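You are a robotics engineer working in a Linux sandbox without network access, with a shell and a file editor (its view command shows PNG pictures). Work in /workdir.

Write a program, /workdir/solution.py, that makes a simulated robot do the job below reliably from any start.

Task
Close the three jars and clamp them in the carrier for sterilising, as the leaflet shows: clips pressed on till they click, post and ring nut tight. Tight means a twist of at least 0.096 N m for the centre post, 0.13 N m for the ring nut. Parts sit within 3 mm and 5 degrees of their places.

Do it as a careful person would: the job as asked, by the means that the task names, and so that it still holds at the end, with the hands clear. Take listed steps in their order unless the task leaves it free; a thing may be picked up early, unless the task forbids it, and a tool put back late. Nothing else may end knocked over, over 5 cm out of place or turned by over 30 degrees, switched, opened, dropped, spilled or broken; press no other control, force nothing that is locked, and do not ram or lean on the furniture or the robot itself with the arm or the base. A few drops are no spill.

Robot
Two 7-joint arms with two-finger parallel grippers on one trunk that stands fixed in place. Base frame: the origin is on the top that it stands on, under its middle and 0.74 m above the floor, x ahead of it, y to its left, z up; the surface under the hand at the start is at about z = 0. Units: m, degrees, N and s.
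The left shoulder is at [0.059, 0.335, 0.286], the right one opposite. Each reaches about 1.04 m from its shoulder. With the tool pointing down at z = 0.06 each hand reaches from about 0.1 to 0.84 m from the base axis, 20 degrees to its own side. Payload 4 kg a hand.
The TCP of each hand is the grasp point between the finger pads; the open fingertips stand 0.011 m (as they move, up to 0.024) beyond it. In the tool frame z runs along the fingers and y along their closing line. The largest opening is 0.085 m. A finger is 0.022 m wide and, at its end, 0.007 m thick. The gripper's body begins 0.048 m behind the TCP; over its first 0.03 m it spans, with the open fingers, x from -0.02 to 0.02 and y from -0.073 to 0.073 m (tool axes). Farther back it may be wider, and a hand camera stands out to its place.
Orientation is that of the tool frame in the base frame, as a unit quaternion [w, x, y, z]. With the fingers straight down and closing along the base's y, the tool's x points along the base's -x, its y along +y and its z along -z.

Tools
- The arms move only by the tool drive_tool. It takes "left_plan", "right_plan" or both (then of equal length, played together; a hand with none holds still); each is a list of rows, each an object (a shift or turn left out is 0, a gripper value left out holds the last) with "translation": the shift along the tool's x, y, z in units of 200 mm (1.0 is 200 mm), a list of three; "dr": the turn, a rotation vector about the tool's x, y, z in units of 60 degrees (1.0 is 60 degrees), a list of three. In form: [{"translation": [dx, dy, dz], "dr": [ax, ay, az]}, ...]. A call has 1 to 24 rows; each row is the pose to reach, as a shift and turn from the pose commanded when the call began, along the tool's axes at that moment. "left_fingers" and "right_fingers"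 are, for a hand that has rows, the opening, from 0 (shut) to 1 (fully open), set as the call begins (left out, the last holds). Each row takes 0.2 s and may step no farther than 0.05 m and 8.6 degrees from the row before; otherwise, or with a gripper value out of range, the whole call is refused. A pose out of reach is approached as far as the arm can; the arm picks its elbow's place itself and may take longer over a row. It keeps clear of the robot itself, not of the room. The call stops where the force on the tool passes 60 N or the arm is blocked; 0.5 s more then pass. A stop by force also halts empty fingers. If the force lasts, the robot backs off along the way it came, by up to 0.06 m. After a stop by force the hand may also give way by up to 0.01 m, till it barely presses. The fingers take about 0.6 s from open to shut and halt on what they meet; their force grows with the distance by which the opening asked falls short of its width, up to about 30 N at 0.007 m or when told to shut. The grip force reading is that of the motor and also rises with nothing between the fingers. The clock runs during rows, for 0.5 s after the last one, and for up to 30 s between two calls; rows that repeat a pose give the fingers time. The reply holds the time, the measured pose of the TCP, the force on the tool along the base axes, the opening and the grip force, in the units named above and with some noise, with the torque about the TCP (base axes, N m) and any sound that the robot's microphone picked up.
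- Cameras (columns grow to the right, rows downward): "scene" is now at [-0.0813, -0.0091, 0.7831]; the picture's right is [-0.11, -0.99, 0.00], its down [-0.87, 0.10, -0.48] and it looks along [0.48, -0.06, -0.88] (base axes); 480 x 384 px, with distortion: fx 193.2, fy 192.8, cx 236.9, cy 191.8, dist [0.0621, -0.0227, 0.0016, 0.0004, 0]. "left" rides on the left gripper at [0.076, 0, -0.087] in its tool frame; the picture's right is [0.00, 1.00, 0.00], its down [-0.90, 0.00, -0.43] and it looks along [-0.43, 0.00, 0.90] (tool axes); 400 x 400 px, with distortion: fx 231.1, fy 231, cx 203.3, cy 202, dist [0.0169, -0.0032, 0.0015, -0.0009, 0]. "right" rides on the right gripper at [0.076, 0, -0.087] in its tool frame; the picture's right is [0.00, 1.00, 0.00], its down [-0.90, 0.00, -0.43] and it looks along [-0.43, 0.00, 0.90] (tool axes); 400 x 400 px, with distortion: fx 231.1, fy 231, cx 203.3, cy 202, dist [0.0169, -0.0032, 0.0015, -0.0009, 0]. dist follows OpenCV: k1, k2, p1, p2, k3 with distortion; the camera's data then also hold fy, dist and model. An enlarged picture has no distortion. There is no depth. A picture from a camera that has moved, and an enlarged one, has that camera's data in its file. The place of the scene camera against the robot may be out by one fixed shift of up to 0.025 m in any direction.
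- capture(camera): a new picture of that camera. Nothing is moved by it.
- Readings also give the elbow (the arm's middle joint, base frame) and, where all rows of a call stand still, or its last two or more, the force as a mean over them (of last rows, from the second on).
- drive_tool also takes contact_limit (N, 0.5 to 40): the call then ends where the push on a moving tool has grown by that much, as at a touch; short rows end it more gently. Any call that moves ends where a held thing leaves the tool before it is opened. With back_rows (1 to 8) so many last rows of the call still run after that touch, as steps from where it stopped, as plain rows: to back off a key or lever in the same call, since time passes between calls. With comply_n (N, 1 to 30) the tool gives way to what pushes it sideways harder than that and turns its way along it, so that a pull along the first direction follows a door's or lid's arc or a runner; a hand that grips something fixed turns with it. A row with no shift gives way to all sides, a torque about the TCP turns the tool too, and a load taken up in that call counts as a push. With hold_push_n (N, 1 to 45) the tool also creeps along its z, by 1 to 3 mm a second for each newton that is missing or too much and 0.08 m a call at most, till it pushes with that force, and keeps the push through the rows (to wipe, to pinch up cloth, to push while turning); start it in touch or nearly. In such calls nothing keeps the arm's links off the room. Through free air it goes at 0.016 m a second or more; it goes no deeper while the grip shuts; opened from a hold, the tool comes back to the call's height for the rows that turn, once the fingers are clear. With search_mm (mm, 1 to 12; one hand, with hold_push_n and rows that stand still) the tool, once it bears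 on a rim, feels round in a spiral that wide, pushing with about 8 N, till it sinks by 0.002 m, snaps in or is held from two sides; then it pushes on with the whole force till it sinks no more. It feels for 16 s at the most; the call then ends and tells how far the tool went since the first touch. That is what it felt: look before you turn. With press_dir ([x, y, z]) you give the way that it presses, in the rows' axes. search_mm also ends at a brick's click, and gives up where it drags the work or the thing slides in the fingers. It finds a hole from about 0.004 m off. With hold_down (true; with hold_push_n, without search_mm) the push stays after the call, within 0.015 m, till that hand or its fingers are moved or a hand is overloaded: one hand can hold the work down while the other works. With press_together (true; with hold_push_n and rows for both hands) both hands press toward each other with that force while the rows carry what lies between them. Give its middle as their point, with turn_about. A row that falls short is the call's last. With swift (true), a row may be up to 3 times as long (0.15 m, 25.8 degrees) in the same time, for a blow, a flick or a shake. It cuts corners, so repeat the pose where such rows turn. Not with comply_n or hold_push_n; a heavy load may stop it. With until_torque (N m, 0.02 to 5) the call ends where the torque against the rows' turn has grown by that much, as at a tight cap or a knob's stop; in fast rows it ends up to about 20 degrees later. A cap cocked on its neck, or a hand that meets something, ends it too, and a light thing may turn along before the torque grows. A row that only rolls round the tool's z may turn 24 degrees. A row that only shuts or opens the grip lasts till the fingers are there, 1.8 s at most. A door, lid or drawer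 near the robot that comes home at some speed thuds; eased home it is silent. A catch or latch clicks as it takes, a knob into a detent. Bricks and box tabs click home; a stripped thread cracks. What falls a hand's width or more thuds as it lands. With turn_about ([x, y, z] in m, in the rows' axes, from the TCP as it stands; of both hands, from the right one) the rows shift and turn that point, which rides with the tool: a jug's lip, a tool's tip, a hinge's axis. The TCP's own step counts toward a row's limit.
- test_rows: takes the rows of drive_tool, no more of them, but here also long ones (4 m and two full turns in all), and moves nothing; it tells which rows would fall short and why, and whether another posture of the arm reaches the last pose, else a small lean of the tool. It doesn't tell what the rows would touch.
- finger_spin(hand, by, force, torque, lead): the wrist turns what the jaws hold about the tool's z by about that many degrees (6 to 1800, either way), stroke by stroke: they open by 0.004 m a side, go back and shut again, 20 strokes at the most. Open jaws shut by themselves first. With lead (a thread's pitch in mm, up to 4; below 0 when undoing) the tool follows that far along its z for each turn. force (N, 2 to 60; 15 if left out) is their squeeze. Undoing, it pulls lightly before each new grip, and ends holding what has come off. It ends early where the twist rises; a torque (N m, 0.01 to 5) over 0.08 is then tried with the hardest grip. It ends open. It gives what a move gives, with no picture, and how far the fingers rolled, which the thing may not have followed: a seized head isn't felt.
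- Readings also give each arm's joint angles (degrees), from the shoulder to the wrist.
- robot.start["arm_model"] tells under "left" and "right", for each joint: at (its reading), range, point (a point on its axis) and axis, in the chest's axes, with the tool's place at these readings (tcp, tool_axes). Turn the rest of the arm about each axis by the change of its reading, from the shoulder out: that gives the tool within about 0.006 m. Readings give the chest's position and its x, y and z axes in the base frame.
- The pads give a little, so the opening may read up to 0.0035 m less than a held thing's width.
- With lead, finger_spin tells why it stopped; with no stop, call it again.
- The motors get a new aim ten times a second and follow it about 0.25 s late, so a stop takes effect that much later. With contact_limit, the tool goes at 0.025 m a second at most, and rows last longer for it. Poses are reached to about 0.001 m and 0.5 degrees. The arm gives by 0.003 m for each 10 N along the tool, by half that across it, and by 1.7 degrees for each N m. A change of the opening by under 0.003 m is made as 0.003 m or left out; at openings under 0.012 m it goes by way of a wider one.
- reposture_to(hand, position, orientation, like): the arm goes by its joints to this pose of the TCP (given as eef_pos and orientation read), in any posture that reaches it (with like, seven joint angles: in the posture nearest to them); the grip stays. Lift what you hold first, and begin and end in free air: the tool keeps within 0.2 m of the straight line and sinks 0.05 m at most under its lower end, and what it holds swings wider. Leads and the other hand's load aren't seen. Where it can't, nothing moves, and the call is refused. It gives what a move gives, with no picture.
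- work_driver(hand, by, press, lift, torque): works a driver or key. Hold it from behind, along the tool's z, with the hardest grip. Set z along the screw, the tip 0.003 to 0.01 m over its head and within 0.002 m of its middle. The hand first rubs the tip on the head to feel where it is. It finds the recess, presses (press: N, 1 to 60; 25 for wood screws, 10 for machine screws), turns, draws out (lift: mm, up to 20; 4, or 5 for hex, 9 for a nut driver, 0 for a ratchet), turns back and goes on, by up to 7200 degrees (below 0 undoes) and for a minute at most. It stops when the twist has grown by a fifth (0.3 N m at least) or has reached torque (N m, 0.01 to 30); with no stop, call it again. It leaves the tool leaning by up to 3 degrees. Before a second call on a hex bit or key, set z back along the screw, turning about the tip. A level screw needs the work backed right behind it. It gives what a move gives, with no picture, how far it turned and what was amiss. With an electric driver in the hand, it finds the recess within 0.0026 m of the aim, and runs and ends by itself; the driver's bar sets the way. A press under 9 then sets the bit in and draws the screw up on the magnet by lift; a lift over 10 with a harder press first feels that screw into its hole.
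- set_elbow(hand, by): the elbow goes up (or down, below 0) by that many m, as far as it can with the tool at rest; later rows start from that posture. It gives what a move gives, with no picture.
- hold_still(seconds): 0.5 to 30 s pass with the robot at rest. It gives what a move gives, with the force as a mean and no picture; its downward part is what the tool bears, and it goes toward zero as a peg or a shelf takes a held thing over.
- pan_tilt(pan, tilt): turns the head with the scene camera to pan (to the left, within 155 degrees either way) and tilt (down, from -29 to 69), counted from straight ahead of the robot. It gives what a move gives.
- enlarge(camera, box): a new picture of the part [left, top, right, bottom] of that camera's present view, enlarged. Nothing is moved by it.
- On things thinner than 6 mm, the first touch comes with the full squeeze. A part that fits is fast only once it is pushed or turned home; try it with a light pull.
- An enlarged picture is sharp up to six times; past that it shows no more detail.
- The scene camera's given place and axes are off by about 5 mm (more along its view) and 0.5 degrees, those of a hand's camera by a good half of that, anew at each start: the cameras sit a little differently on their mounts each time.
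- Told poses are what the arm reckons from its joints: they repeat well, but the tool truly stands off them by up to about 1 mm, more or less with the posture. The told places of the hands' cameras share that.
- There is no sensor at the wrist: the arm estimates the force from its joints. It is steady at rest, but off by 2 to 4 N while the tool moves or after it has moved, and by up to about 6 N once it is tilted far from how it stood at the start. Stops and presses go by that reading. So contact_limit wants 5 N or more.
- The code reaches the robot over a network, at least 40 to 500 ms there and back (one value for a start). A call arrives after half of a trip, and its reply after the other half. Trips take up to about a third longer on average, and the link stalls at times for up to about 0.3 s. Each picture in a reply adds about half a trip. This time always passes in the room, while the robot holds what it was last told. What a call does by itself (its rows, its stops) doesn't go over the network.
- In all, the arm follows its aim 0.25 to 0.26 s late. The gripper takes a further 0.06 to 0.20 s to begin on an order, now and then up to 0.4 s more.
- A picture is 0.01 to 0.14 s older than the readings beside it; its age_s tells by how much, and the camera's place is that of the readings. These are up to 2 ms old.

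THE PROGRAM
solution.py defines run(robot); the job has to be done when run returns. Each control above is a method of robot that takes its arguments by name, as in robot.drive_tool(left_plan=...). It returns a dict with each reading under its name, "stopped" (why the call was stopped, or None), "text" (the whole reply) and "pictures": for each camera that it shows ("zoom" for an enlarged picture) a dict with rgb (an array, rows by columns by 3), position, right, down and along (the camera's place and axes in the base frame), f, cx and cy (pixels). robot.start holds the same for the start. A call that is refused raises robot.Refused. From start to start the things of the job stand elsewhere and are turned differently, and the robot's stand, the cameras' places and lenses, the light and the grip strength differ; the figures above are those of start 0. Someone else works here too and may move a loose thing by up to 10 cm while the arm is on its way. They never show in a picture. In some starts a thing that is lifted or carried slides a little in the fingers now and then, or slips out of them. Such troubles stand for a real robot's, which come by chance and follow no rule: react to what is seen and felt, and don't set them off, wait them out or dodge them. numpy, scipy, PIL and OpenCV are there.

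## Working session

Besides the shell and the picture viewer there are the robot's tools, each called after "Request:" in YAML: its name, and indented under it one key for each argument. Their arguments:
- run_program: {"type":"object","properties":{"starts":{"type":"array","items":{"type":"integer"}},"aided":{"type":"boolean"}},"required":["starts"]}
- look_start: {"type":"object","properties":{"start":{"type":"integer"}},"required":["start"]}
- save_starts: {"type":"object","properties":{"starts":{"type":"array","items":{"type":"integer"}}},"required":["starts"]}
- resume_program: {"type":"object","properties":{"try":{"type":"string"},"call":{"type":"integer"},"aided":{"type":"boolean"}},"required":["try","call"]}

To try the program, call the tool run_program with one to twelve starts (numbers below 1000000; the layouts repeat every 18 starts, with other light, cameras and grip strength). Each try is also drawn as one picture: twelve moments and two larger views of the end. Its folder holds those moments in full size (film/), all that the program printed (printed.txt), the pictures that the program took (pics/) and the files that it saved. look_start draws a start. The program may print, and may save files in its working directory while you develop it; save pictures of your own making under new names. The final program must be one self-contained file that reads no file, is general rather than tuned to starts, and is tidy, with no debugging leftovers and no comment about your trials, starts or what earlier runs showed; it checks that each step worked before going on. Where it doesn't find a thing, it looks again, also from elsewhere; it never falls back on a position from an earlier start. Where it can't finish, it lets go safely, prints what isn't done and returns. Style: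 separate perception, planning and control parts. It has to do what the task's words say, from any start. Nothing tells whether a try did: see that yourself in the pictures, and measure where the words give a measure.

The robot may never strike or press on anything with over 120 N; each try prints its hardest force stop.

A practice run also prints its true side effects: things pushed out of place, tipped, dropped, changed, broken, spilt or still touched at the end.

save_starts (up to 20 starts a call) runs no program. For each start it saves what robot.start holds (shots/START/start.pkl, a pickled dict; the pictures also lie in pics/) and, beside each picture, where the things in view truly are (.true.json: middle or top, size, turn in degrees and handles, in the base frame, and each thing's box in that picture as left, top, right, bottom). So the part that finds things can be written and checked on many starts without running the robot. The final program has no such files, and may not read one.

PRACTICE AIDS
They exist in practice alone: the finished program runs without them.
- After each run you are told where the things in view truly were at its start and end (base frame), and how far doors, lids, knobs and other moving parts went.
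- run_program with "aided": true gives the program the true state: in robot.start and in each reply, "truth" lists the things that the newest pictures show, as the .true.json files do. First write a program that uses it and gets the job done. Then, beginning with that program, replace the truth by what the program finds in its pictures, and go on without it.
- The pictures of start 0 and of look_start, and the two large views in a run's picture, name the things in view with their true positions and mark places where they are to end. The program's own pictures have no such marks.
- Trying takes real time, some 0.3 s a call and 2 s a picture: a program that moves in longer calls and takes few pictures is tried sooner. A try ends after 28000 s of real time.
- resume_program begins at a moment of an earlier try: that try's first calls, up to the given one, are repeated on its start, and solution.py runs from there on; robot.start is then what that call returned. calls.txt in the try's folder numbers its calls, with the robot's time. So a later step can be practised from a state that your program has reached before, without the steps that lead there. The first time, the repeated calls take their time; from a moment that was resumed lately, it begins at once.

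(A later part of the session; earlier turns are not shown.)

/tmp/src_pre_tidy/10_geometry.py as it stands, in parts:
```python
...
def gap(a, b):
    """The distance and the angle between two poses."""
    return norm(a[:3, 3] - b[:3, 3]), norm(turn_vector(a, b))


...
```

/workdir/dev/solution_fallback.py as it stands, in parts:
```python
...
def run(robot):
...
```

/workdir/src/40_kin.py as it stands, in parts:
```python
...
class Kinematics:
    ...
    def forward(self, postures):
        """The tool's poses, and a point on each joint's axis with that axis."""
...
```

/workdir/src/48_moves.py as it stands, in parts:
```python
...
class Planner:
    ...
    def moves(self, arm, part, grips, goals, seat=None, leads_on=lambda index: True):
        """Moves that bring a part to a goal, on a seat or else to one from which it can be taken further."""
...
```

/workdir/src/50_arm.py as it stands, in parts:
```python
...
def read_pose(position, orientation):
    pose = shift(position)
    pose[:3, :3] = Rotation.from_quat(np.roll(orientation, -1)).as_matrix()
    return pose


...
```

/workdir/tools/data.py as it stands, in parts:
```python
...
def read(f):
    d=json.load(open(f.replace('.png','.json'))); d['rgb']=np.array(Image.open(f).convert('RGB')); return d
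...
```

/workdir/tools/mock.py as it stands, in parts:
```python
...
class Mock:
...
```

```bash
cd /workdir && cat src/60_lookout.py src/90_run.py
```

```text
# ======================================================================================
# Control: looking for the parts
# ======================================================================================

WIDE_REACHES = (4 * MM, 3 * MM, 2 * MM, 1 * MM, 0.6 * MM, 0.4 * MM)
LOW_LEVEL = 0.8 * BOARD_TOP
PROOF, LIKENESS = 0.72, 0.55
CLOSE, FAR = 0.255, 0.32


def find_board(link):
    """Roughly where the board lies, judged by the carrier as the head's camera shows it."""
    places = grid(ticks(0.2, 0.6, PATCH), ticks(-0.32, 0.24, PATCH), (BOARD_TOP,))
    for pan in (None, 0, -20, 20):
        if pan is not None:
            link.call("pan_tilt", pan=pan, tilt=60)
        camera = Camera(link.call("capture", camera="scene")["pictures"]["scene"])
        reply = link.call("enlarge", camera="scene", box=camera.window(np.eye(4), places.mean(0), 0.46))
        found = sightings(CARRIER, Scan([Picture(reply["pictures"]["zoom"], camera)], 4 * MM), places)
        if found and found[0][0] > 0.38:
            return shift(found[0][1][:3, 3] - CARRIER_ON_BOARD[:3, 3])
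    raise Setback("the carrier is not to be seen")


def patches_round(point, reach, levels):
    across = ticks(-reach, reach, PATCH)
    return grid(point[0] + across, point[1] + across, levels)


def slide_axes(tool):
    """Axes in which a load slips: y is the closing line, and z leads down between the pads."""
    closing = tool[:3, 1]
    return frame(tool[:3, 3], closing, closing[2] * closing - Z)


def slips(tool, pose):
    """Poses into which a load may have slipped: down between the pads, or turned about their closing line."""
    return ([shift(depth * MM * slide_axes(tool)[:3, 2]) @ pose for depth in (5, 10, 15, 20)]
            + [turned_about(pose, tool[:3, 3], tool[:3, 1], angle) for angle in (-24, -12, 12, 24)])


class Lookout:
    """Finds the parts with the hands' cameras and keeps their poses up to date."""

    TILES = [(0.19, 0.093), (0, 0.093), (-0.19, 0.093), (-0.19, 0.28), (0, 0.28), (0.19, 0.28)]
    FALSE_LEADS = 2

    def __init__(self, crew):
        self.crew, self.space = crew, crew.space
        self.carrier, self.carrier_checked = Part(CARRIER, self.space.board @ CARRIER_ON_BOARD), False
        self.carrier.fitted = self.carrier.lost = True
        self.space.parts.append(self.carrier)
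        self.last_seen, self.inspected = {}, []

    def arm_for(self, point):
        return self.crew.call_on(self.space.arms_for(point)[0])

    def views(self, arm, target, radius, height, count, yaws=itertools.repeat(range(0, 360, 30))):
        """Pictures of a ball from directions far apart, as many of them as the arm can take."""
        pictures = []
        for _, choice in zip(range(count), yaws):
            used = [unit(picture.pose[:3, 3] - target) for picture in pictures[-2:]]
            with contextlib.suppress(Setback):
                pictures.append(arm.view(target, radius, height, direction_cost=apart_from(used), yaws=choice))
        return pictures

    def blockers(self, point, without=()):
        """The solids of the parts that may hide a point."""
        return [solid for part in self.space.parts if not (part.lost or part in without)
                and norm(part.middle() - point) < part.kind.radius + 0.1 for solid in part.placed(part.kind.opaque)]

    def fit(self, part, pictures, ties, guess=None, **options):
        guess = part.pose if guess is None else guess
        return Fit(part.kind, guess, pictures, ties, blockers=self.blockers(part.middle(), [part]), **options)

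    def find_carrier(self, arm):
        """Finds the carrier near where it was. If it has clearly moved, what is fitted to it has gone along."""
        was = self.carrier.pose
        pictures = self.views(arm, was[:3, 3], 0.16, FAR, 2)
        for _, pose in sightings(CARRIER, Scan(pictures, 3 * MM), patches_round(was[:3, 3], 0.12, (BOARD_TOP,)))[:3]:
            pose = pose @ turn(Z, 120 * round(turn_vector(pose, was)[2] / 120))
            fit = Fit(CARRIER, pose, pictures, STANDING, WIDE_REACHES)
            if fit.score > 0.2:
                distance, angle = gap(was, fit.pose)
                for part in self.space.parts:
                    if part.fitted and (distance > 3 * MM or angle > 5):
                        part.pose = fit.pose @ inverse(was) @ part.pose
                self.carrier.lost, self.carrier_checked = False, True
                return
        raise Setback("the carrier is not to be seen")

    def calibrate(self, arm):
        """Finds how the hand's camera truly sits, from views of the carrier from all sides."""
        if self.carrier.lost:
            self.find_carrier(arm)
        yaws = [[arm.sign * yaw + change for change in (0, 30, -30)] for yaw in (0, 90, 180, 270)]
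        pictures = self.views(arm, self.carrier.middle(), 0.105, CLOSE, 4, yaws)
        ties = leeway((5, 5, 0.01), (0.01, 0.01, 5))
        fit = Fit(CARRIER, self.carrier.pose, pictures, ties, WIDE_REACHES, calibrate=True)
        if fit.score < 0.3:
            arm.camera.error, self.carrier.lost = np.eye(4), True
            raise Setback("the carrier does not show clearly")
        self.carrier.pose, self.carrier_checked = fit.pose, False

    def tiles(self, arm):
        """Pictures that cover the arm's half of the table."""
        pictures = []
        for x, y in self.TILES:
            target = carry(self.space.board, (x, arm.sign * y, 0.015))
            pictures += self.views(arm, target, 0.15, FAR, 1, [range(0, 360, 90)])
        if not pictures:
            raise Setback(f"the {arm.side} camera gets no view of the table")
        arm.camera.cast = colour_cast(pictures, self.space.board)
        return pictures

    def table_patches(self):
        return carry(self.space.board, grid(ticks(-0.24, 0.32, PATCH), ticks(-0.4, 0.4, PATCH), (LOW_LEVEL,)))

    def survey(self):
        """Measures the table and finds every part on it."""
        arms = sorted(self.crew.arms, key=lambda arm: norm(arm.tool[:2, 3] - self.carrier.pose[:2, 3]))
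        persist(self.find_carrier, arms[0])
        self.space.furnish(self.carrier.pose @ inverse(CARRIER_ON_BOARD))
        pictures = []
        for arm in arms:
            persist(self.calibrate, persist(self.crew.call_on, arm))
            pictures += persist(self.tiles, arm)
        self.space.furnish(Fit(BOARD, self.carrier.pose @ inverse(CARRIER_ON_BOARD), pictures, STANDING).pose)
        with contextlib.suppress(Setback):
            self.comb(pictures, self.table_patches(), 14)

    def missing(self, kind):
        return STOCK[kind] - sum(part.kind is kind and not part.lost for part in self.space.parts)

    def vacant(self, kind, pose):
        """Whether a part could lie at a pose: in the booth, and not inside something else."""
        points, middle = carry(pose, kind.outline), carry(pose, kind.middle)
        room = np.minimum(nearest(self.space.solids() + self.space.columns, points), self.space.furniture_room(points))
        return (self.space.in_booth(middle) and (room < -1.5 * MM).mean() < 0.15
                and all(norm(part.middle() - middle) > 0.012 for part in self.space.loose(*STOCK)))

    def comb(self, pictures, places, visits):
        """Looks for the missing parts: where pictures from afar seem to show them, then at the likeliest places."""
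        leads = self.follow_leads(Scan(pictures, 2.5 * MM), places)
        places = [place for place in places if self.space.in_booth(place) and self.space.furniture_room(place) > 0.01]
        for kind in filter(self.missing, STOCK):
            for place in sorted(places, key=lambda place: -self.promise(kind, place, leads[kind]))[:visits]:
                if self.missing(kind):
                    self.inspect(kind, place)

    def comb_table(self):
        if any(map(self.missing, STOCK)):
            arms = self.space.arms_for(self.carrier.middle())
            pictures = [picture for arm in arms for picture in self.tiles(self.crew.call_on(arm))]
            self.comb(pictures, self.table_patches(), 14)

    def follow_leads(self, scan, places):
        """Examines the likeliest sightings of the missing parts from close by; returns all sightings of each kind."""
        leads, queues, nominees = {}, {}, []

        def nominate(kind):
            pose = next(queues[kind], None)
            if pose is not None:
                nominees.append(Part(kind, pose))
                self.space.parts.append(nominees[-1])
                scan.blank(nominees[-1])

        for part in self.space.standing():
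            scan.blank(part)
        for kind in filter(self.missing, STOCK):
            leads[kind] = sightings(kind, scan, places)
            poses = filter(functools.partial(self.vacant, kind), (pose for _, pose in leads[kind]))
            queues[kind] = itertools.islice(poses, self.missing(kind) + self.FALSE_LEADS)
            for _ in range(self.missing(kind)):
                nominate(kind)
        while nominees:
            hand = self.crew.at_work().tool[:3, 3]
            part = min(nominees, key=lambda part: norm(part.middle() - hand)
                       + self.space.arms_for(part.middle())[0].resting)
            nominees.remove(part)
            if not self.examine(part):
                nominate(part.kind)
        return leads

    def promise(self, kind, place, leads):
        """How likely a part lies round a place: by the sightings there, by where it or its like was, by past visits."""
        ratings = [rating for rating, pose in leads if norm((carry(pose, kind.middle) - place)[:2]) < 0.6 * PATCH]
        hints = [self.last_seen[kind]] if kind in self.last_seen else [part.middle() for part in self.space.loose(kind)]
        visits = sum(norm(place - other) < PATCH / 2 for other in self.inspected)
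        return max(ratings, default=0.1) - min((norm((hint - place)[:2]) for hint in hints), default=0) - 0.3 * visits

    def inspect(self, kind, place):
        """Searches one patch from close by, also for a part that leans or lies on something."""
        self.inspected.append(place)
        levels = [2, 9, 16, 23] + [88, 95, 102] * any(
            part.fitted and part.kind is JAR and norm((part.middle() - place)[:2]) < PATCH for part in self.space.parts)
        pictures = self.close_views(place + 0.015 * Z, PATCH)
        scan = Scan(pictures, 2 * MM)
        for part in self.space.loose(*STOCK):
            scan.blank(part)
        found = sightings(kind, scan, grid(place[:1], place[1:2], np.array(levels) * MM), (0, 13, 26))
        for pose in itertools.islice(filter(functools.partial(self.vacant, kind), (pose for _, pose in found)), 2):
            part = Part(kind, pose)
            fit = self.identify(part, pictures)
            if clarity(fit) > LIKENESS and self.missing(kind):
                self.space.parts.append(Part(kind, fit.pose))
                self.examine(self.space.parts[-1])

    def close_views(self, point, radius):
        for arm in self.space.arms_for(point):
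            with contextlib.suppress(Setback):
                pictures = self.views(self.crew.call_on(arm), point, radius, CLOSE, 3)
                if len(pictures) > 1:
                    return pictures
        return []

    def identify(self, part, pictures):
        point = np.r_[part.middle()[:2], max(part.foot(), 0.012 if part.kind is SEAL else 0.005)]
        return best_fit(part.kind, point, pictures, self.blockers(point, [part]))

    def examine(self, part):
        """Measures a part anew from close by, and tells whether it is there; if not, it is struck off."""
        kind, pictures = part.kind, self.close_views(part.middle(), part.kind.radius + 0.015)
        fit = self.identify(part, pictures) if pictures else None
        others = [other for other in self.space.standing([part]) if other.kind is kind]
        if not fit or clarity(fit) < PROOF or any(coincide(kind, other.pose, fit.pose) for other in others):
            self.space.parts.remove(part)
            return False
        part.pose, part.lost = self.space.settled(kind, fit.pose), False
        on_sticks = kind is SEAL and part.tilt() < 1 and abs(part.foot() - BOARD_TOP - STICK_HEIGHT) < 1 * MM
        if on_sticks and all(norm(sticks.middle() - part.middle()) > 0.04 for sticks in self.space.loose(STICKS)):
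            self.space.parts.append(Part(STICKS, part.pose))
        return True

    def find_again(self, kind):
        """Looks for the lost parts where they were, round there, then all over the table; one of a kind is needed."""
        if self.carrier.lost:
            self.find_carrier(self.arm_for(self.carrier.middle()))
        lost = [part for part in self.space.parts if part.lost]
        for part in lost:
            part.pose = self.space.landing(part.kind, part.pose)
        gone = [part for part in lost if not self.examine(part)]
        for part in gone:
            if self.missing(part.kind):
                self.last_seen[part.kind] = point = np.r_[part.middle()[:2], 0.015]
                pictures = self.views(self.arm_for(point), point, 0.15, FAR, 2)
                self.comb(pictures, patches_round(point, 0.12, (LOW_LEVEL,)), 6)
        if gone or not self.space.loose(kind):
            self.comb_table()
        if not self.space.loose(kind):
            raise Setback(f"no {kind.name} is to be seen")

    def doubt(self, point):
        """Has the loose parts round a point looked for again."""
        for part in self.space.loose(*STOCK):
            part.lost = norm(part.middle() - point) < 0.16

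    def glance(self, part, picture):
        """Fits a part to one picture; returns the fit and the part's pose, whose height one picture does not tell."""
        fit = self.fit(part, [picture], NUDGED)
        return fit, lifted(fit.pose, part.pose[2, 3] - fit.pose[2, 3])

    def confirm(self, arm, part):
        """Checks, from where the hand is, that a part still lies where it did, and brings its pose up to date."""
        fit, pose = self.glance(part, arm.shoot(part.middle(), part.kind.radius + 0.01))
        distance, angle = gap(part.pose, pose)
        if clarity(fit) < LIKENESS or distance > 4 * MM or angle > 5:
            part.lost = True
            raise Setback(f"the {part.kind.name} is not where it was")
        part.pose = pose

    def sight(self, arm, part):
        """Measures a part of the assembly from where the hand is, or from a little aside where the load hides it.

        If it does not show, the carrier is in doubt.
        """
        here, checked, self.carrier_checked = arm.aim, self.carrier_checked, False
        for aside in (0, 0.025, -0.025):
            if not aside or arm.sidestep(lifted(here @ shift(0, aside, 0), 0.01)):
                arm.load.part.pose = arm.tool @ arm.load.hold
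                fit, pose = self.glance(part, arm.shoot(part.middle(), part.kind.radius + 0.005))
                if aside:
                    arm.move(here)
                if fit.score > 0.25 and fit.support > 40:
                    part.pose = pose
                    return
        if not checked:
            self.carrier.lost = True
            raise Setback("the carrier is not where it was")

    def fit_load(self, arm, picture, guess):
        return self.fit(arm.load.part, [picture], leeway((1.5, 0.3, 10), (1, 6, 1), slide_axes(arm.tool)), guess)

    def measure_hold(self, arm, part, width):
        """Measures a part that the fingers have closed on, while its support still tells its height and lean."""
        picture = arm.shoot(part.middle(), part.kind.radius + 0.01)
        part.pose, part.held = self.glance(part, picture)[1], True
        arm.load = Load(width, part, inverse(arm.tool) @ part.pose, part.pose)
        fit = self.fit_load(arm, picture, part.pose)
        arm.load.seen, arm.load.clarity = inverse(arm.tool) @ fit.pose, clarity(fit)

    def follow_hold(self, arm):
        """Where the load has clearly moved in the picture, moves its hold by as much."""
        load, part = arm.load, arm.load.part
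        picture = arm.shoot(part.middle(), part.kind.radius + 0.015)
        still = self.fit(part, [picture], leeway(0.1, 0.1), arm.tool @ load.seen, reaches=Fit.REACHES[-1:])
        slid = self.fit_load(arm, picture, still.guess)
        if clarity(slid) < 0.75 * load.clarity:
            others = [self.fit_load(arm, picture, guess) for guess in slips(arm.tool, still.guess)]
            slid = max(slid, *others, key=clarity)
        if clarity(slid) > max(1.2 * clarity(still), LIKENESS):
            seen = inverse(arm.tool) @ slid.pose
            arm.load = load.slid(seen)
            part.pose = arm.tool @ arm.load.hold

    def shows_in_place(self, part, pictures):
        fit = self.fit(part, pictures, leeway(4, 6))
        distance, angle = gap(part.pose, fit.pose)
        return fit.score > 0.4 and distance < 5 * MM and angle < 3.5

    def check_seat(self, part):
        """Makes sure that a part just let go lies as it should; in doubt, it is looked at from all sides."""
        ball = part.middle(), part.kind.radius + 0.01
        if not (self.shows_in_place(part, [self.crew.at_work().shoot(*ball)])
                or self.shows_in_place(part, self.close_views(*ball))):
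            raise Setback(f"the {part.kind.name} does not lie as it should")


def run(robot):
    try:
        job = Job(robot)
    except Setback as setback:
        print(f"Nothing is done: {setback}.")
        return
    try:
        job.do()
    except Exception as trouble:
        print(f"Giving up: {trouble}.")
    job.wind_up()
    print(f"Not fitted: {', '.join(job.undone())}." if job.undone() else "The jars are closed and clamped.")
```

```bash
cd /workdir/tools && export OMP_NUM_THREADS=1 && cat dev6.py; cat /tmp/d7.py; cat mock.py | head -90
```

```text
"""When does reposture_to end far from the posture asked for?"""
from hits import *
np.set_printoptions(precision=0,suppress=True,linewidth=220)
def collect():
    rows=[]
    for f in sorted(glob.glob('/workdir/runs/02*/moves.pkl')):
        run=f.split('/')[-2]; ss=sorted(glob.glob(f'/workdir/runs/{run}/state*.pkl'))
        if not ss: continue
        S=pickle.load(open(ss[0],'rb'))
        for c,(name,k,b,a) in moves(run).items():
            if name=='reposture_to' and 'like' in k:
                h=k['hand']; o='left' if h=='right' else 'right'
                rows.append(dict(run=run,c=c,h=h,like=np.array(k['like']),q0=np.array(b[h+'_joint angles']),q1=np.array(a[h+'_joint angles']),qo=np.array(a[o+'_joint angles']),stopped=bool(a['stopped']),board=S['board']))
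    return rows
if __name__=='__main__':
    R=collect(); pickle.dump(R,open('/tmp/repos.pkl','wb')); print(len(R))
    m=mock.Mock(0,G); crew=Crew(Link(m),R[0]['board']); sp=crew.space; A={a.side:a for a in crew.arms}
    print(A['right'].kinematics.low,A['right'].kinematics.high)
    for r in R:
        a=A[r['h']]; o=A['left' if r['h']=='right' else 'right']; K_=a.kinematics
        _,c,rad=sp.balls(a,r['like'][None]); c=c[0]; r['mast']=[(s.distance(c)-rad).min()*1e3 for s in MAST]
        r['other']=(norm(c[:,None]-sp.balls(o,r['qo'][None])[1][0])-rad-rad[:,None]).min()*1e3
        r['col']=(nearest(sp.columns,c[7:])-rad[7:]).min()*1e3
        sl=np.minimum(r['like']-K_.low,K_.high-r['like']); r['slack'],r['j']=sl.min(),sl.argmin()+1
        r['dev']=np.abs(r['q1']-r['like']).max(); r['el']=norm(K_.forward(r['like'][None])[1][0,3]-K_.forward(r['q1'][None])[1][0,3])*1e3
    for r in sorted(R,key=lambda r:-r['el'])[:22]:
        print(r['run'][1:].replace('_start','/'),r['c'],r['h'][0],'el %.0f'%r['el'],r['like'],r['q1']-r['like'],'slack %.0f j%d'%(r['slack'],r['j']),'mast %.0f oth %.0f col %.0f'%(min(r['mast']),r['other'],r['col']),'STOP'*r['stopped'])
    el=np.array([r['el'] for r in R])
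    for key,edges in (('slack',(0,10,13,16,20,25,30,40,99)),('other',(-99,30,50,80,120,999))):
        v=np.array([r[key] for r in R]); print(key,[(a,int(((v>=a)&(v<b)).sum()),int((el[(v>=a)&(v<b)]>25).sum())) for a,b in zip(edges,edges[1:])])
    v=np.array([min(r['mast']) for r in R]); e=(-99,20,40,60,90,130,999); print('mast',[(a,int(((v>=a)&(v<b)).sum()),int((el[(v>=a)&(v<b)]>25).sum())) for a,b in zip(e,e[1:])])
    pickle.dump(R,open('/tmp/repos.pkl','wb'))
import sys; sys.path.insert(0,'/workdir/tools')
from dev6 import *
R=pickle.load(open('/tmp/repos.pkl','rb')); m=mock.Mock(0,G); KS=m.k
def feats(h,q):
    k=KS[h]; p=k.forward(q[None])[1][0]; e=p[3]-k.shoulder; w=p[5]-k.shoulder; F=frame(k.shoulder,Z,w)[:3,:3]
    s=1 if h=='left' else -1
    return np.degrees(np.arctan2(e@F[:,0],e@F[:,1]))*s,p[3]*1e3*[1,s,1],p[5]*1e3*[1,s,1]
for r in R: r['sw'],r['e'],r['w']=feats(r['h'],r['like']); r['sw1'],r['e1'],_=feats(r['h'],r['q1']); r['sw0']=feats(r['h'],r['q0'])[0]
for r in sorted(R,key=lambda r:-r['el'])[:15]:
    print(r['run'][1:].replace('_start','/'),r['c'],r['h'][0],'el %.0f swivel from %.0f want %.0f got %.0f'%(r['el'],r['sw0'],r['sw'],r['sw1']),'elbow',r['e'],'->',r['e1'],'wrist',r['w'],'STOP'*r['stopped'])
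el=np.array([r['el'] for r in R])
for name,v,e in (('swivel',np.array([r['sw'] for r in R]),(-180,-90,-70,-55,-40,-20,0,20,40,55,70,90,180)),('elbow y',np.array([r['e'][1] for r in R]),(-99,50,100,130,160,200,250,300,500,999)),('elbow z',np.array([r['e'][2] for r in R]),(0,300,400,450,500,550,600,999))):
    print(name,[(a,int(((v>=a)&(v<b)).sum()),int((el[(v>=a)&(v<b)]>40).sum())) for a,b in zip(e,e[1:])])
print('wide swivels that went well'); 
for r in sorted([r for r in R if r['el']<40],key=lambda r:-abs(r['sw']))[:16]: print(r['run'][1:].replace('_start','/'),r['c'],r['h'][0],'el %.0f swivel from %.0f want %.0f got %.0f'%(r['el'],r['sw0'],r['sw'],r['sw1']),r['like'],'elbow',r['e'],'wrist',r['w'])
"""Kinematic stand-in for the robot: python3 tools/mock.py START"""
import pickle,sys,time,numpy as np
from scipy.spatial.transform import Rotation
class Mock:
    class Refused(Exception): pass
    def __init__(s,start,G,verbose=False):
        s.G=G; s.start=pickle.load(open(f'/workdir/shots/{start}/start.pkl','rb')); s.t=0; s.verbose=verbose; s.calls=0
        import json
        import truths; s.start['truth']=truths.things(start)
        s.k={h:G['Kinematics'](s.start['arm_model'][h],G['shift'](s.start['chest position'])) for h in('left','right')}
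        s.q={h:np.array(s.start[h+'_joint angles']) for h in s.k}; s.open={h:0.085 for h in s.k}
        s.aim={h:s.k[h].forward(s.q[h][None])[0][0] for h in s.k}
    def reply(s,dt):
        s.t+=dt; s.calls+=1; r={'stopped':None,'text':'','time_s':round(s.t,1),'pictures':{},'truth':s.start['truth']}
        for h in s.k:
            T=s.k[h].forward(s.q[h][None])[0][0]
            r.update({h+'_eef_pos':T[:3,3].round(4).tolist(),h+'_orientation':np.roll(Rotation.from_matrix(T[:3,:3]).as_quat(),1).round(3).tolist(),h+'_joint angles':s.q[h].round(1).tolist(),h+'_opening':s.open[h],h+'_wrist_force':[0,0,0],h+'_moment':[0,0,0],h+'_gripper_force':0})
        return r
    def drive_tool(s,**k):
        for h in s.k:
            if h+'_plan' in k:
                rows=k[h+'_plan']; assert 1<=len(rows)<=24; prev=s.aim[h]; A=prev
                for row in rows:
                    T=A@s.G['twist'](np.r_[np.array(row['translation'])*0.2,np.radians(np.array(row['dr'])*60)])
                    d,a=s.G['gap'](prev,T)
                    if d>0.05 or a>8.6: raise s.Refused(f'step {d} {a}')
                    for _ in range(4): s.q[h]=s.k[h].nudge(s.q[h][None],T)[0][0]
                    if s.k[h].slack(s.q[h])<0: print('MOCK joint limit',h,s.q[h].round())
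                    prev=T
                s.aim[h]=prev
                if h+'_fingers' in k: s.open[h]=k[h+'_fingers']*0.085
                if s.verbose: print('   drive',h,len(rows),s.q[h].round())
        return s.reply(0.8+0.2*len(rows))
    def reposture_to(s,hand,position,orientation,like):
        d=np.abs(s.q[hand]-like).max(); s.q[hand]=np.array(like); s.aim[hand]=s.k[hand].forward(s.q[hand][None])[0][0]
        if s.verbose: print('   swing',hand,s.q[hand].round())
        return s.reply(1+d/19)
    def enlarge(s,camera,box):
        d=dict(s.start['pictures'][camera])
        if camera!='scene':
            G=s.G; T0=s.k[camera].forward(np.array([s.start[camera+'_joint angles']]))[0][0]
            C=s.k[camera].forward(s.q[camera][None])[0][0]@np.linalg.inv(T0)@G['frame'](d['position'],d['down'],d['along'])
            d.update(position=C[:3,3],right=C[:3,0],down=C[:3,1],along=C[:3,2])
        s.t+=0.4; return {'text':'','pictures':{'zoom':d},'truth':s.start['truth']}
    def __getattr__(s,n): return lambda **k: s.reply(0.5)
if __name__=='__main__':
    G={}; exec(compile(open('/workdir/solution.py').read(),'solution.py','exec'),G)
    m=Mock(int(sys.argv[1]),G,len(sys.argv)>2); t=time.time(); G['run'](m); print('MOCK done: cpu %.1f sim %.0f calls %d'%(time.time()-t,m.t,m.calls))
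```

```bash
cd /workdir/tools && export OMP_NUM_THREADS=1 && cat > /tmp/d8.py <<'E'
exec(open('/tmp/d7.py').read().split('for r in sorted')[0])
for r in sorted([r for r in R if abs(r['sw'])>80],key=lambda r:-r['el']):
    print(r['run'][1:].replace('_start','/'),r['c'],r['h'][0],'el %.0f sw %.0f>%.0f got %.0f'%(r['el'],r['sw0'],r['sw'],r['sw1']),r['like'].astype(int),(r['q1']-r['like']).astype(int) if r['el']>25 else '','e',r['e'].astype(int),'w',r['w'].astype(int))
E
python3 /tmp/d8.py | sed 's/  */ /g'
```

```text
27/72 12 r el 340 sw 109>163 got 68 [-150 84 -165 52 51 104 165] [ 15 -45 58 23 -23 -22 -13] e [-313 520 324] w [-434 654 582]
27/72 21 r el 297 sw 103>171 got -106 [-140 -53 4 77 0 83 118] [ 54 11 -36 -1 57 28 -49] e [320 111 534] w [212 175 822]
27/57 19 r el 234 sw 24>169 got -133 [-146 -42 1 86 22 38 -25] [ 49 2 -9 0 57 35 -32] e [292 170 598] w [107 288 823]
27/75 21 r el 181 sw -98>-132 got -96 [-124 -79 -31 114 7 95 112] [ 18 17 -19 0 7 6 -33] e [288 -15 360] w [320 214 572]
27/74 19 r el 147 sw 125>-168 got -129 [-128 -50 -4 77 24 92 95] [ 26 4 -15 0 23 16 -22] e [255 71 554] w [192 202 833]
27/75 14 r el 115 sw 99>122 got 82 [-138 95 -122 54 8 92 131] [ -4 -15 37 0 -33 4 20] e [-266 593 249] w [-273 882 374]
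27/75 13 r el 105 sw 107>127 got 99 [-114 96 -129 72 28 98 151] [ -6 -12 25 0 -20 -5 18] e [-124 706 246] w [ 36 905 428]
27/57 24 r el 62 sw -91>-90 got -78 [-117 -54 -51 104 77 86 -38] [ 6 6 -5 0 5 11 -2] e [211 17 523] w [350 279 628]
27/57 25 r el 49 sw -78>-80 got -70 [-122 -65 -79 101 62 87 -21] [ 0 6 -7 0 4 8 -4] e [259 1 457] w [472 231 473]
27/72 11 r el 47 sw 69>121 got 109 [-126 65 -137 75 47 101 169] [-5 -4 8 0 -8 -5 6] e [-179 627 462] w [ -5 731 702]
27/75 20 r el 35 sw 8>-105 got -98 [-144 -46 -10 113 27 92 120] [ 6 0 0 0 1 3 -5] e [304 149 576] w [104 362 693]
27/74 18 r el 23 sw 14>119 got 125 [-132 -37 14 75 19 97 86] e [224 138 622] w [ 44 232 862]
25/65 16 r el 21 sw 156>154 got 150 [-163 84 -159 110 -42 71 122] e [-346 430 327] w [-190 485 594]
25/65 17 r el 21 sw 150>147 got 151 [-164 66 -162 121 -46 40 121] e [-316 416 453] w [-52 421 623]
27/72 20 r el 18 sw 13>98 got 103 [-145 -31 13 72 15 84 124] e [237 202 645] w [ 37 263 880]
25/71 942 l el 15 sw 69>91 got 87 [ 28 78 -98 78 81 54 164] e [427 146 377] w [ 326 -145 439]
25/71 943 l el 14 sw 87>90 got 87 [ -4 71 -103 92 73 64 166] e [455 375 424] w [438 69 495]
25/71 944 l el 12 sw 87>90 got 88 [ -37 67 -112 107 69 78 167] e [358 574 454] w [416 274 528]
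23/1 1148 l el 12 sw 88>90 got 88 [ 1 63 -120 118 66 86 143] e [433 334 481] w [225 106 541]
27/75 12 r el 11 sw 84>110 got 107 [ -96 87 -113 70 56 106 169] e [ 1 746 310] w [258 872 440]
23/1 1147 l el 11 sw 59>90 got 88 [ 2 63 -119 117 66 87 143] e [434 329 478] w [230 98 539]
25/65 18 r el 9 sw 151>92 got 93 [-164 48 -164 133 -49 9 119] e [-250 394 563] w [ 61 366 588]
25/65 11 r el 9 sw 98>124 got 122 [-163 82 -134 96 47 103 53] e [-343 433 344] w [-219 625 560]
25/65 14 r el 9 sw 145>154 got 156 [-164 101 -155 98 -39 103 125] e [-341 424 201] w [-320 548 489]
23/4 1074 l el 9 sw 74>90 got 89 [ -21 76 -102 108 25 71 65] e [434 492 389] w [434 181 435]
27/76 1013 l el 6 sw 70>90 got 89 [ -21 76 -102 108 26 71 64] e [434 491 390] w [433 179 436]
25/65 13 r el 6 sw 133>144 got 145 [-164 95 -147 97 -11 103 101] e [-348 426 250] w [-286 576 520]
25/61 1032 l el 4 sw 57>90 got 90 [ -28 75 -104 116 28 61 60] e [409 537 395] w [403 225 434]
23/3 18 r el 4 sw -151>-119 got -119 [ -2 -42 -15 85 25 93 25] e [-226 321 593] w [-18 239 814]
23/3 15 r el 4 sw 146>179 got -180 [-20 -39 6 12 1 35 35] e [-191 242 612] w [-324 194 892]
25/65 846 l el 4 sw 60>90 got 90 [-49 81 -98 119 21 54 66] e [322 652 356] w [418 353 380]
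27/74 20 r el 3 sw -129>-125 got -124 [-101 -55 -37 56 40 104 73] e [125 -11 523] w [292 0 789]
27/74 22 r el 3 sw -124>-91 got -92 [-109 -50 -65 61 28 101 64] e [160 17 548] w [415 59 727]
23/4 573 l el 2 sw 53>91 got 90 [ -31 66 -115 115 28 97 82] e [379 542 458] w [361 235 520]
27/57 23 r el 2 sw 19>-92 got -91 [-111 -44 -23 107 91 84 -55] e [162 50 582] w [186 337 708]
25/65 10 r el 2 sw 70>98 got 98 [-133 64 -121 96 45 101 114] e [-211 593 471] w [ 52 695 608]
23/3 13 r el 2 sw 80>112 got 111 [ -8 -44 63 15 53 69 94] e [-231 293 587] w [-422 339 832]
23/3 12 r el 1 sw 52>81 got 80 [ -3 -47 92 17 79 85 123] e [-247 325 573] w [-472 409 775]
23/3 16 r el 1 sw -180>-170 got -171 [ -9 -44 -4 36 24 62 43] e [-233 286 584] w [-275 257 894]
23/3 17 r el 1 sw -171>-150 got -151 [ 1 -50 -15 61 47 87 52] e [-267 342 550] w [-215 261 850]
23/3 14 r el 1 sw 111>145 got 146 [-14 -42 35 14 27 52 64] e [-212 265 600] w [-371 264 871]
25/65 12 r el 1 sw 122>133 got 133 [-164 88 -140 97 17 102 78] e [-349 427 300] w [-252 602 543]
23/4 942 l el 0 sw 77>91 got 91 [131 -78 78 104 23 79 72] e [340 629 378] w [500 362 427]
```

```bash
cd /workdir/tools && export OMP_NUM_THREADS=1 && cat > /tmp/d9.py <<'E'
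exec(open('/tmp/d7.py').read().split('for r in sorted')[0])
for r in sorted([r for r in R if r['el']>17],key=lambda r:-r['el'])[:26]:
    k=KS[r['h']]; s=1 if r['h']=='left' else -1; T=k.forward(r['like'][None])[0][0]
    print(r['run'][1:].replace('_start','/'),r['c'],r['h'][0],'S'*r['stopped'],'el %.0f'%r['el'],'q0',r['q0'].astype(int),'like',r['like'].astype(int),'got',r['q1'].astype(int),'e',r['e'].astype(int),r['e1'].astype(int),'tcp',(T[:3,3]*1e3*[1,s,1]).astype(int))
E
python3 /tmp/d9.py | sed 's/  */ /g;s/\[ /[/g'
```

```text
27/72 12 r S el 340 q0 [-131 61 -128 75 39 95 175] like [-150 84 -165 52 51 104 165] got [-135 39 -106 75 28 82 151] e [-313 520 324] [-136 504 614] tcp [-147 769 558]
27/72 21 r el 297 q0 [-141 -32 12 72 19 84 121] like [-140 -53 4 77 0 83 118] got [-86 -42 -32 76 57 112 68] e [320 111 534] [36 46 596] tcp [-22 355 730]
27/57 19 r el 234 q0 [-155 -26 8 89 36 18 -12] like [-146 -42 1 86 22 38 -25] got [-96 -39 -7 86 80 73 -58] e [292 170 598] [86 60 608] tcp [-182 383 873]
27/55 778 r el 231 q0 [-42 -22 -75 123 -59 -13 -16] like [-36 -40 -61 120 -92 -43 32] got [-6 -10 -66 120 -81 -86 33] e [-166 174 604] [-24 329 698] tcp [406 214 646]
27/75 21 r el 181 q0 [-138 -45 -10 113 29 95 115] like [-124 -79 -31 114 7 95 112] got [-105 -62 -51 113 15 101 79] e [288 -15 360] [151 -33 477] tcp [89 350 417]
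27/74 19 r el 147 q0 [-127 -37 13 75 23 98 82] like [-128 -50 -4 77 24 92 95] got [-101 -45 -19 76 48 109 73] e [255 71 554] [115 33 579] tcp [-60 320 699]
27/75 14 r el 115 q0 [-120 83 -103 71 8 93 170] like [-138 95 -122 54 8 92 131] got [-143 80 -84 54 -25 96 152] e [-266 593 249] [-277 569 361] tcp [23 843 453]
27/75 13 r el 105 q0 [-96 86 -111 70 54 104 170] like [-114 96 -129 72 28 98 151] got [-120 83 -103 71 8 93 170] e [-124 706 246] [-164 681 341] tcp [262 701 372]
25/66 274 r el 86 q0 [133 26 103 101 6 89 -160] like [127 7 89 77 28 107 -165] got [123 19 104 77 16 101 -149] e [33 275 702] [-7 203 681] tcp [348 235 515]
27/72 23 r S el 86 q0 [-109 -38 -64 68 31 111 49] like [-133 -32 -97 60 4 109 33] got [-115 -38 -73 65 21 111 42] e [210 153 637] [163 86 613] tcp [408 420 498]
27/57 24 r el 62 q0 [-111 -44 -23 107 91 84 -55] like [-117 -54 -51 104 77 86 -38] got [-111 -47 -57 104 82 97 -40] e [211 17 523] [165 32 564] tcp [97 370 781]
27/57 25 r el 49 q0 [-111 -47 -57 104 82 97 -40] like [-122 -65 -79 101 62 87 -21] got [-122 -58 -87 101 67 95 -25] e [259 1 457] [243 18 500] tcp [286 399 654]
27/72 11 r el 47 q0 [-102 46 -109 98 43 97 173] like [-126 65 -137 75 47 101 169] got [-131 61 -128 75 39 95 175] e [-179 627 462] [-195 593 491] tcp [201 722 472]
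25/61 836 r S el 37 q0 [-6 22 -9 129 7 28 50] like [-4 30 -22 113 16 59 84] got [-7 26 -17 122 8 42 69] e [272 352 648] [240 359 664] tcp [342 295 115]
27/75 20 r el 35 q0 [-144 -25 3 101 4 88 60] like [-144 -46 -10 113 27 92 120] got [-138 -45 -10 113 29 95 115] e [304 149 576] [279 126 581] tcp [-81 294 455]
25/66 291 r el 35 q0 [155 -7 109 133 -29 52 -164] like [149 15 110 129 -19 61 -166] got [144 20 110 129 -23 64 -159] e [-33 258 690] [-54 232 679] tcp [168 128 210]
25/66 289 r el 34 q0 [142 40 113 124 -10 72 -163] like [148 16 110 129 -19 61 -164] got [144 21 110 129 -23 64 -158] e [-38 252 687] [-59 227 676] tcp [171 129 210]
25/66 281 r el 33 q0 [158 -8 134 86 32 59 -164] like [151 14 122 105 12 65 -165] got [144 18 120 105 6 64 -159] e [-29 262 691] [-45 234 682] tcp [383 186 378]
25/66 271 r el 32 q0 [121 -3 120 119 -18 67 -134] like [132 16 116 122 -13 69 -150] got [127 21 115 122 -17 71 -144] e [-16 225 686] [-23 196 676] tcp [253 192 250]
25/66 279 r el 31 q0 [141 40 112 124 -10 72 -162] like [153 16 127 105 9 65 -162] got [145 20 125 105 4 64 -156] e [-44 259 687] [-55 232 678] tcp [380 190 387]
25/66 295 r el 30 q0 [147 7 126 76 -30 74 -162] like [145 22 118 100 -19 72 -165] got [141 26 119 100 -24 74 -160] e [-68 222 672] [-80 197 660] tcp [302 46 380]
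25/66 1009 r el 29 q0 [16 45 -78 112 28 94 -62] like [4 55 -115 116 42 103 -80] got [2 51 -112 116 41 100 -76] e [402 319 531] [386 332 551] tcp [207 145 250]
25/69 1082 r el 28 q0 [-60 -4 -51 124 -10 77 128] like [-87 -16 -67 118 -20 75 114] got [-81 -13 -65 118 -17 74 109] e [44 202 686] [35 228 693] tcp [285 297 266]
25/66 293 r el 27 q0 [141 40 113 124 -10 72 -163] like [149 23 122 100 -18 72 -164] got [144 26 122 100 -23 74 -159] e [-78 229 670] [-87 205 660] tcp [300 48 391]
25/69 382 r el 27 q0 [-88 -18 -83 110 -5 85 -94] like [-117 -22 -92 114 -15 82 -144] got [-117 -25 -89 114 -17 84 -140] e [125 178 673] [137 157 661] tcp [264 326 250]
23/5 753 r el 26 q0 [-28 -13 -56 122 1 61 134] like [-59 -16 -69 117 -9 67 127] got [-56 -13 -70 117 -5 67 122] e [-12 223 686] [-6 247 693] tcp [292 239 268]
```

```bash
cd /workdir/tools && export OMP_NUM_THREADS=1 && cat > /tmp/d10.py <<'E'
exec(open('/tmp/d7.py').read().split('for r in sorted')[0])
cache={}
def kin(run):
    if run not in cache:
        st=int(run.split('start')[1]); cache[run]=(mock.Mock(st,G).k,moves(run))
    return cache[run]
for r in sorted([r for r in R if abs(r['sw'])>85 or r['el']>40],key=lambda r:-r['el']):
    try: ks,mv=kin(r['run'])
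    except Exception as e: continue
    k=ks[r['h']]; name,kw,b,a=mv[r['c']]
    T=k.forward(r['q1'][None])[0][0]; P=read_pose(a[r['h']+'_eef_pos'],a[r['h']+'_orientation']); W=read_pose(kw['position'],kw['orientation'])
    d,an=gap(T,P); d2,a2=gap(P,W)
    print(r['run'][1:].replace('_start','/'),r['c'],'S'*r['stopped'],'el %.0f sw %.0f model %.1f mm %.2f  arrival %.1f %.2f t %.1f'%(r['el'],r['sw'],d*1e3,an,d2*1e3,a2,a['time_s']-b['time_s']), a['text'][:0])
print(mv[r['c']][3]['text'][:300])
import pprint; print(m.start['arm_model']['right'])
E
python3 /tmp/d10.py | sed 's/  */ /g;s/\[ /[/g'
```

```text
Traceback (most recent call last):
  File "/tmp/d10.py", line 13, in <module>
    print(r['run'][1:].replace('_start','/'),r['c'],'S'*r['stopped'],'el %.0f sw %.0f model %.1f mm %.2f  arrival %.1f %.2f t %.1f'%(r['el'],r['sw'],d*1e3,an,d2*1e3,a2,a['time_s']-b['time_s']), a['text'][:0])
                                                                                                                                                                        ~^^^^^^^^^^
KeyError: 'time_s'
```

```bash
cd /workdir/tools && export OMP_NUM_THREADS=1 && sed -i "s/ t %.1f'%/'%/; s/,a\['time_s'\]-b\['time_s'\]), a\['text'\]\[:0\])/))/; /\[:300\]/d" /tmp/d10.py && python3 /tmp/d10.py | sed 's/  */ /g;s/\[ /[/g' | cut -c1-900
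```

```text
27/72 12 S el 340 sw 163 model 0.6 mm 0.13 arrival 398.8 53.28
27/72 21 el 297 sw 171 model 0.2 mm 0.09 arrival 0.5 0.03
27/57 19 el 234 sw 169 model 0.3 mm 0.10 arrival 0.3 0.14
27/75 21 el 181 sw -132 model 0.2 mm 0.04 arrival 0.7 0.19
27/74 19 el 147 sw -168 model 0.4 mm 0.12 arrival 0.7 0.08
27/75 14 el 115 sw 122 model 0.2 mm 0.08 arrival 0.5 0.24
27/75 13 el 105 sw 127 model 0.4 mm 0.09 arrival 0.3 0.27
27/72 23 S el 86 sw -54 model 0.7 mm 0.09 arrival 149.6 21.93
27/57 24 el 62 sw -90 model 0.5 mm 0.19 arrival 0.4 0.21
27/57 25 el 49 sw -80 model 0.6 mm 0.15 arrival 0.8 0.15
27/72 11 el 47 sw 121 model 0.6 mm 0.09 arrival 0.6 0.34
27/75 20 el 35 sw -105 model 0.9 mm 0.14 arrival 0.6 0.20
27/74 18 el 23 sw 119 model 0.4 mm 0.08 arrival 0.3 0.24
27/72 20 el 18 sw 98 model 0.4 mm 0.06 arrival 0.5 0.30
23/1 1148 el 12 sw 90 model 0.5 mm 0.07 arrival 0.3 0.25
27/75 12 el 11 sw 110 model 0.6 mm 0.09 arrival 0.5 0.19
23/1 1147 el 11 sw 90 model 0.4 mm 0.12 arrival 0.5 0.25
23/4 1074 el 9 sw 90 model 0.5 mm 0.05 arrival 0.5 0.19
27/76 1013 el 6 sw 90 model 0.5 mm 0.11 arrival 0.5 0.21
23/3 18 el 4 sw -119 model 0.4 mm 0.09 arrival 0.5 0.17
23/3 15 el 4 sw 179 model 0.7 mm 0.08 arrival 0.6 0.17
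27/74 20 el 3 sw -125 model 0.6 mm 0.04 arrival 0.8 0.29
27/74 22 el 3 sw -91 model 0.4 mm 0.11 arrival 0.7 0.36
23/4 573 el 2 sw 91 model 0.7 mm 0.07 arrival 0.4 0.34
27/57 23 el 2 sw -92 model 0.7 mm 0.16 arrival 0.7 0.19
23/3 13 el 2 sw 112 model 0.6 mm 0.11 arrival 0.8 0.22
23/3 16 el 1 sw -170 model 0.6 mm 0.08 arrival 0.9 0.22
23/3 17 el 1 sw -150 model 0.4 mm 0.10 arrival 0.5 0.19
23/3 14 el 1 sw 145 model 0.0 mm 0.07 arrival 0.4 0.13
23/4 942 el 0 sw 91 model 0.8 mm 0.13 arrival 0.8 0.13
{'at': [-13.55, 13.18, -39.65, 98.28, 8.81, 71.7, 151.87], 'range': [[-175.0, 175.0], [-126.0, 126.0], [-175.0, 175.0], [2.0, 145.0], [-175.0, 175.0], [-117.0, 117.0], [-175.0, 175.0]], 'point': [[0.06, -0.33, -0.1283], [0.0587, -0.3352, 0.0], [0.1039, -0.3527, 0.2049], [0.1478, -0.3582, 0.4106], [0.3196, -0.2592, 0.3461], [0.4082, -0.2116, 0.3128], [0.4081, -0.2114, 0.1454]], 'axis': [[0.0, 0.0, 1.0], [0.2342, 0.9722, 0.0], [-0.2217, 0.0534, -0.9736], [-0.4236, 0.8941, 0.1455], [-0.8372, -0.4478, 0.314], [-0.4716, 0.8818, 0.0001], [0.0, -0.0001, 1.0]], 'slides': [False, False, False, False, False, False, False], 'tcp': [0.4081, -0.2114, 0.0033], 'tool_axes': [[-1.0, -0.0002, 0.0], [-0.0002, 1.0, 0.0001], [0.0, 0.0001, -1.0]]}
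```

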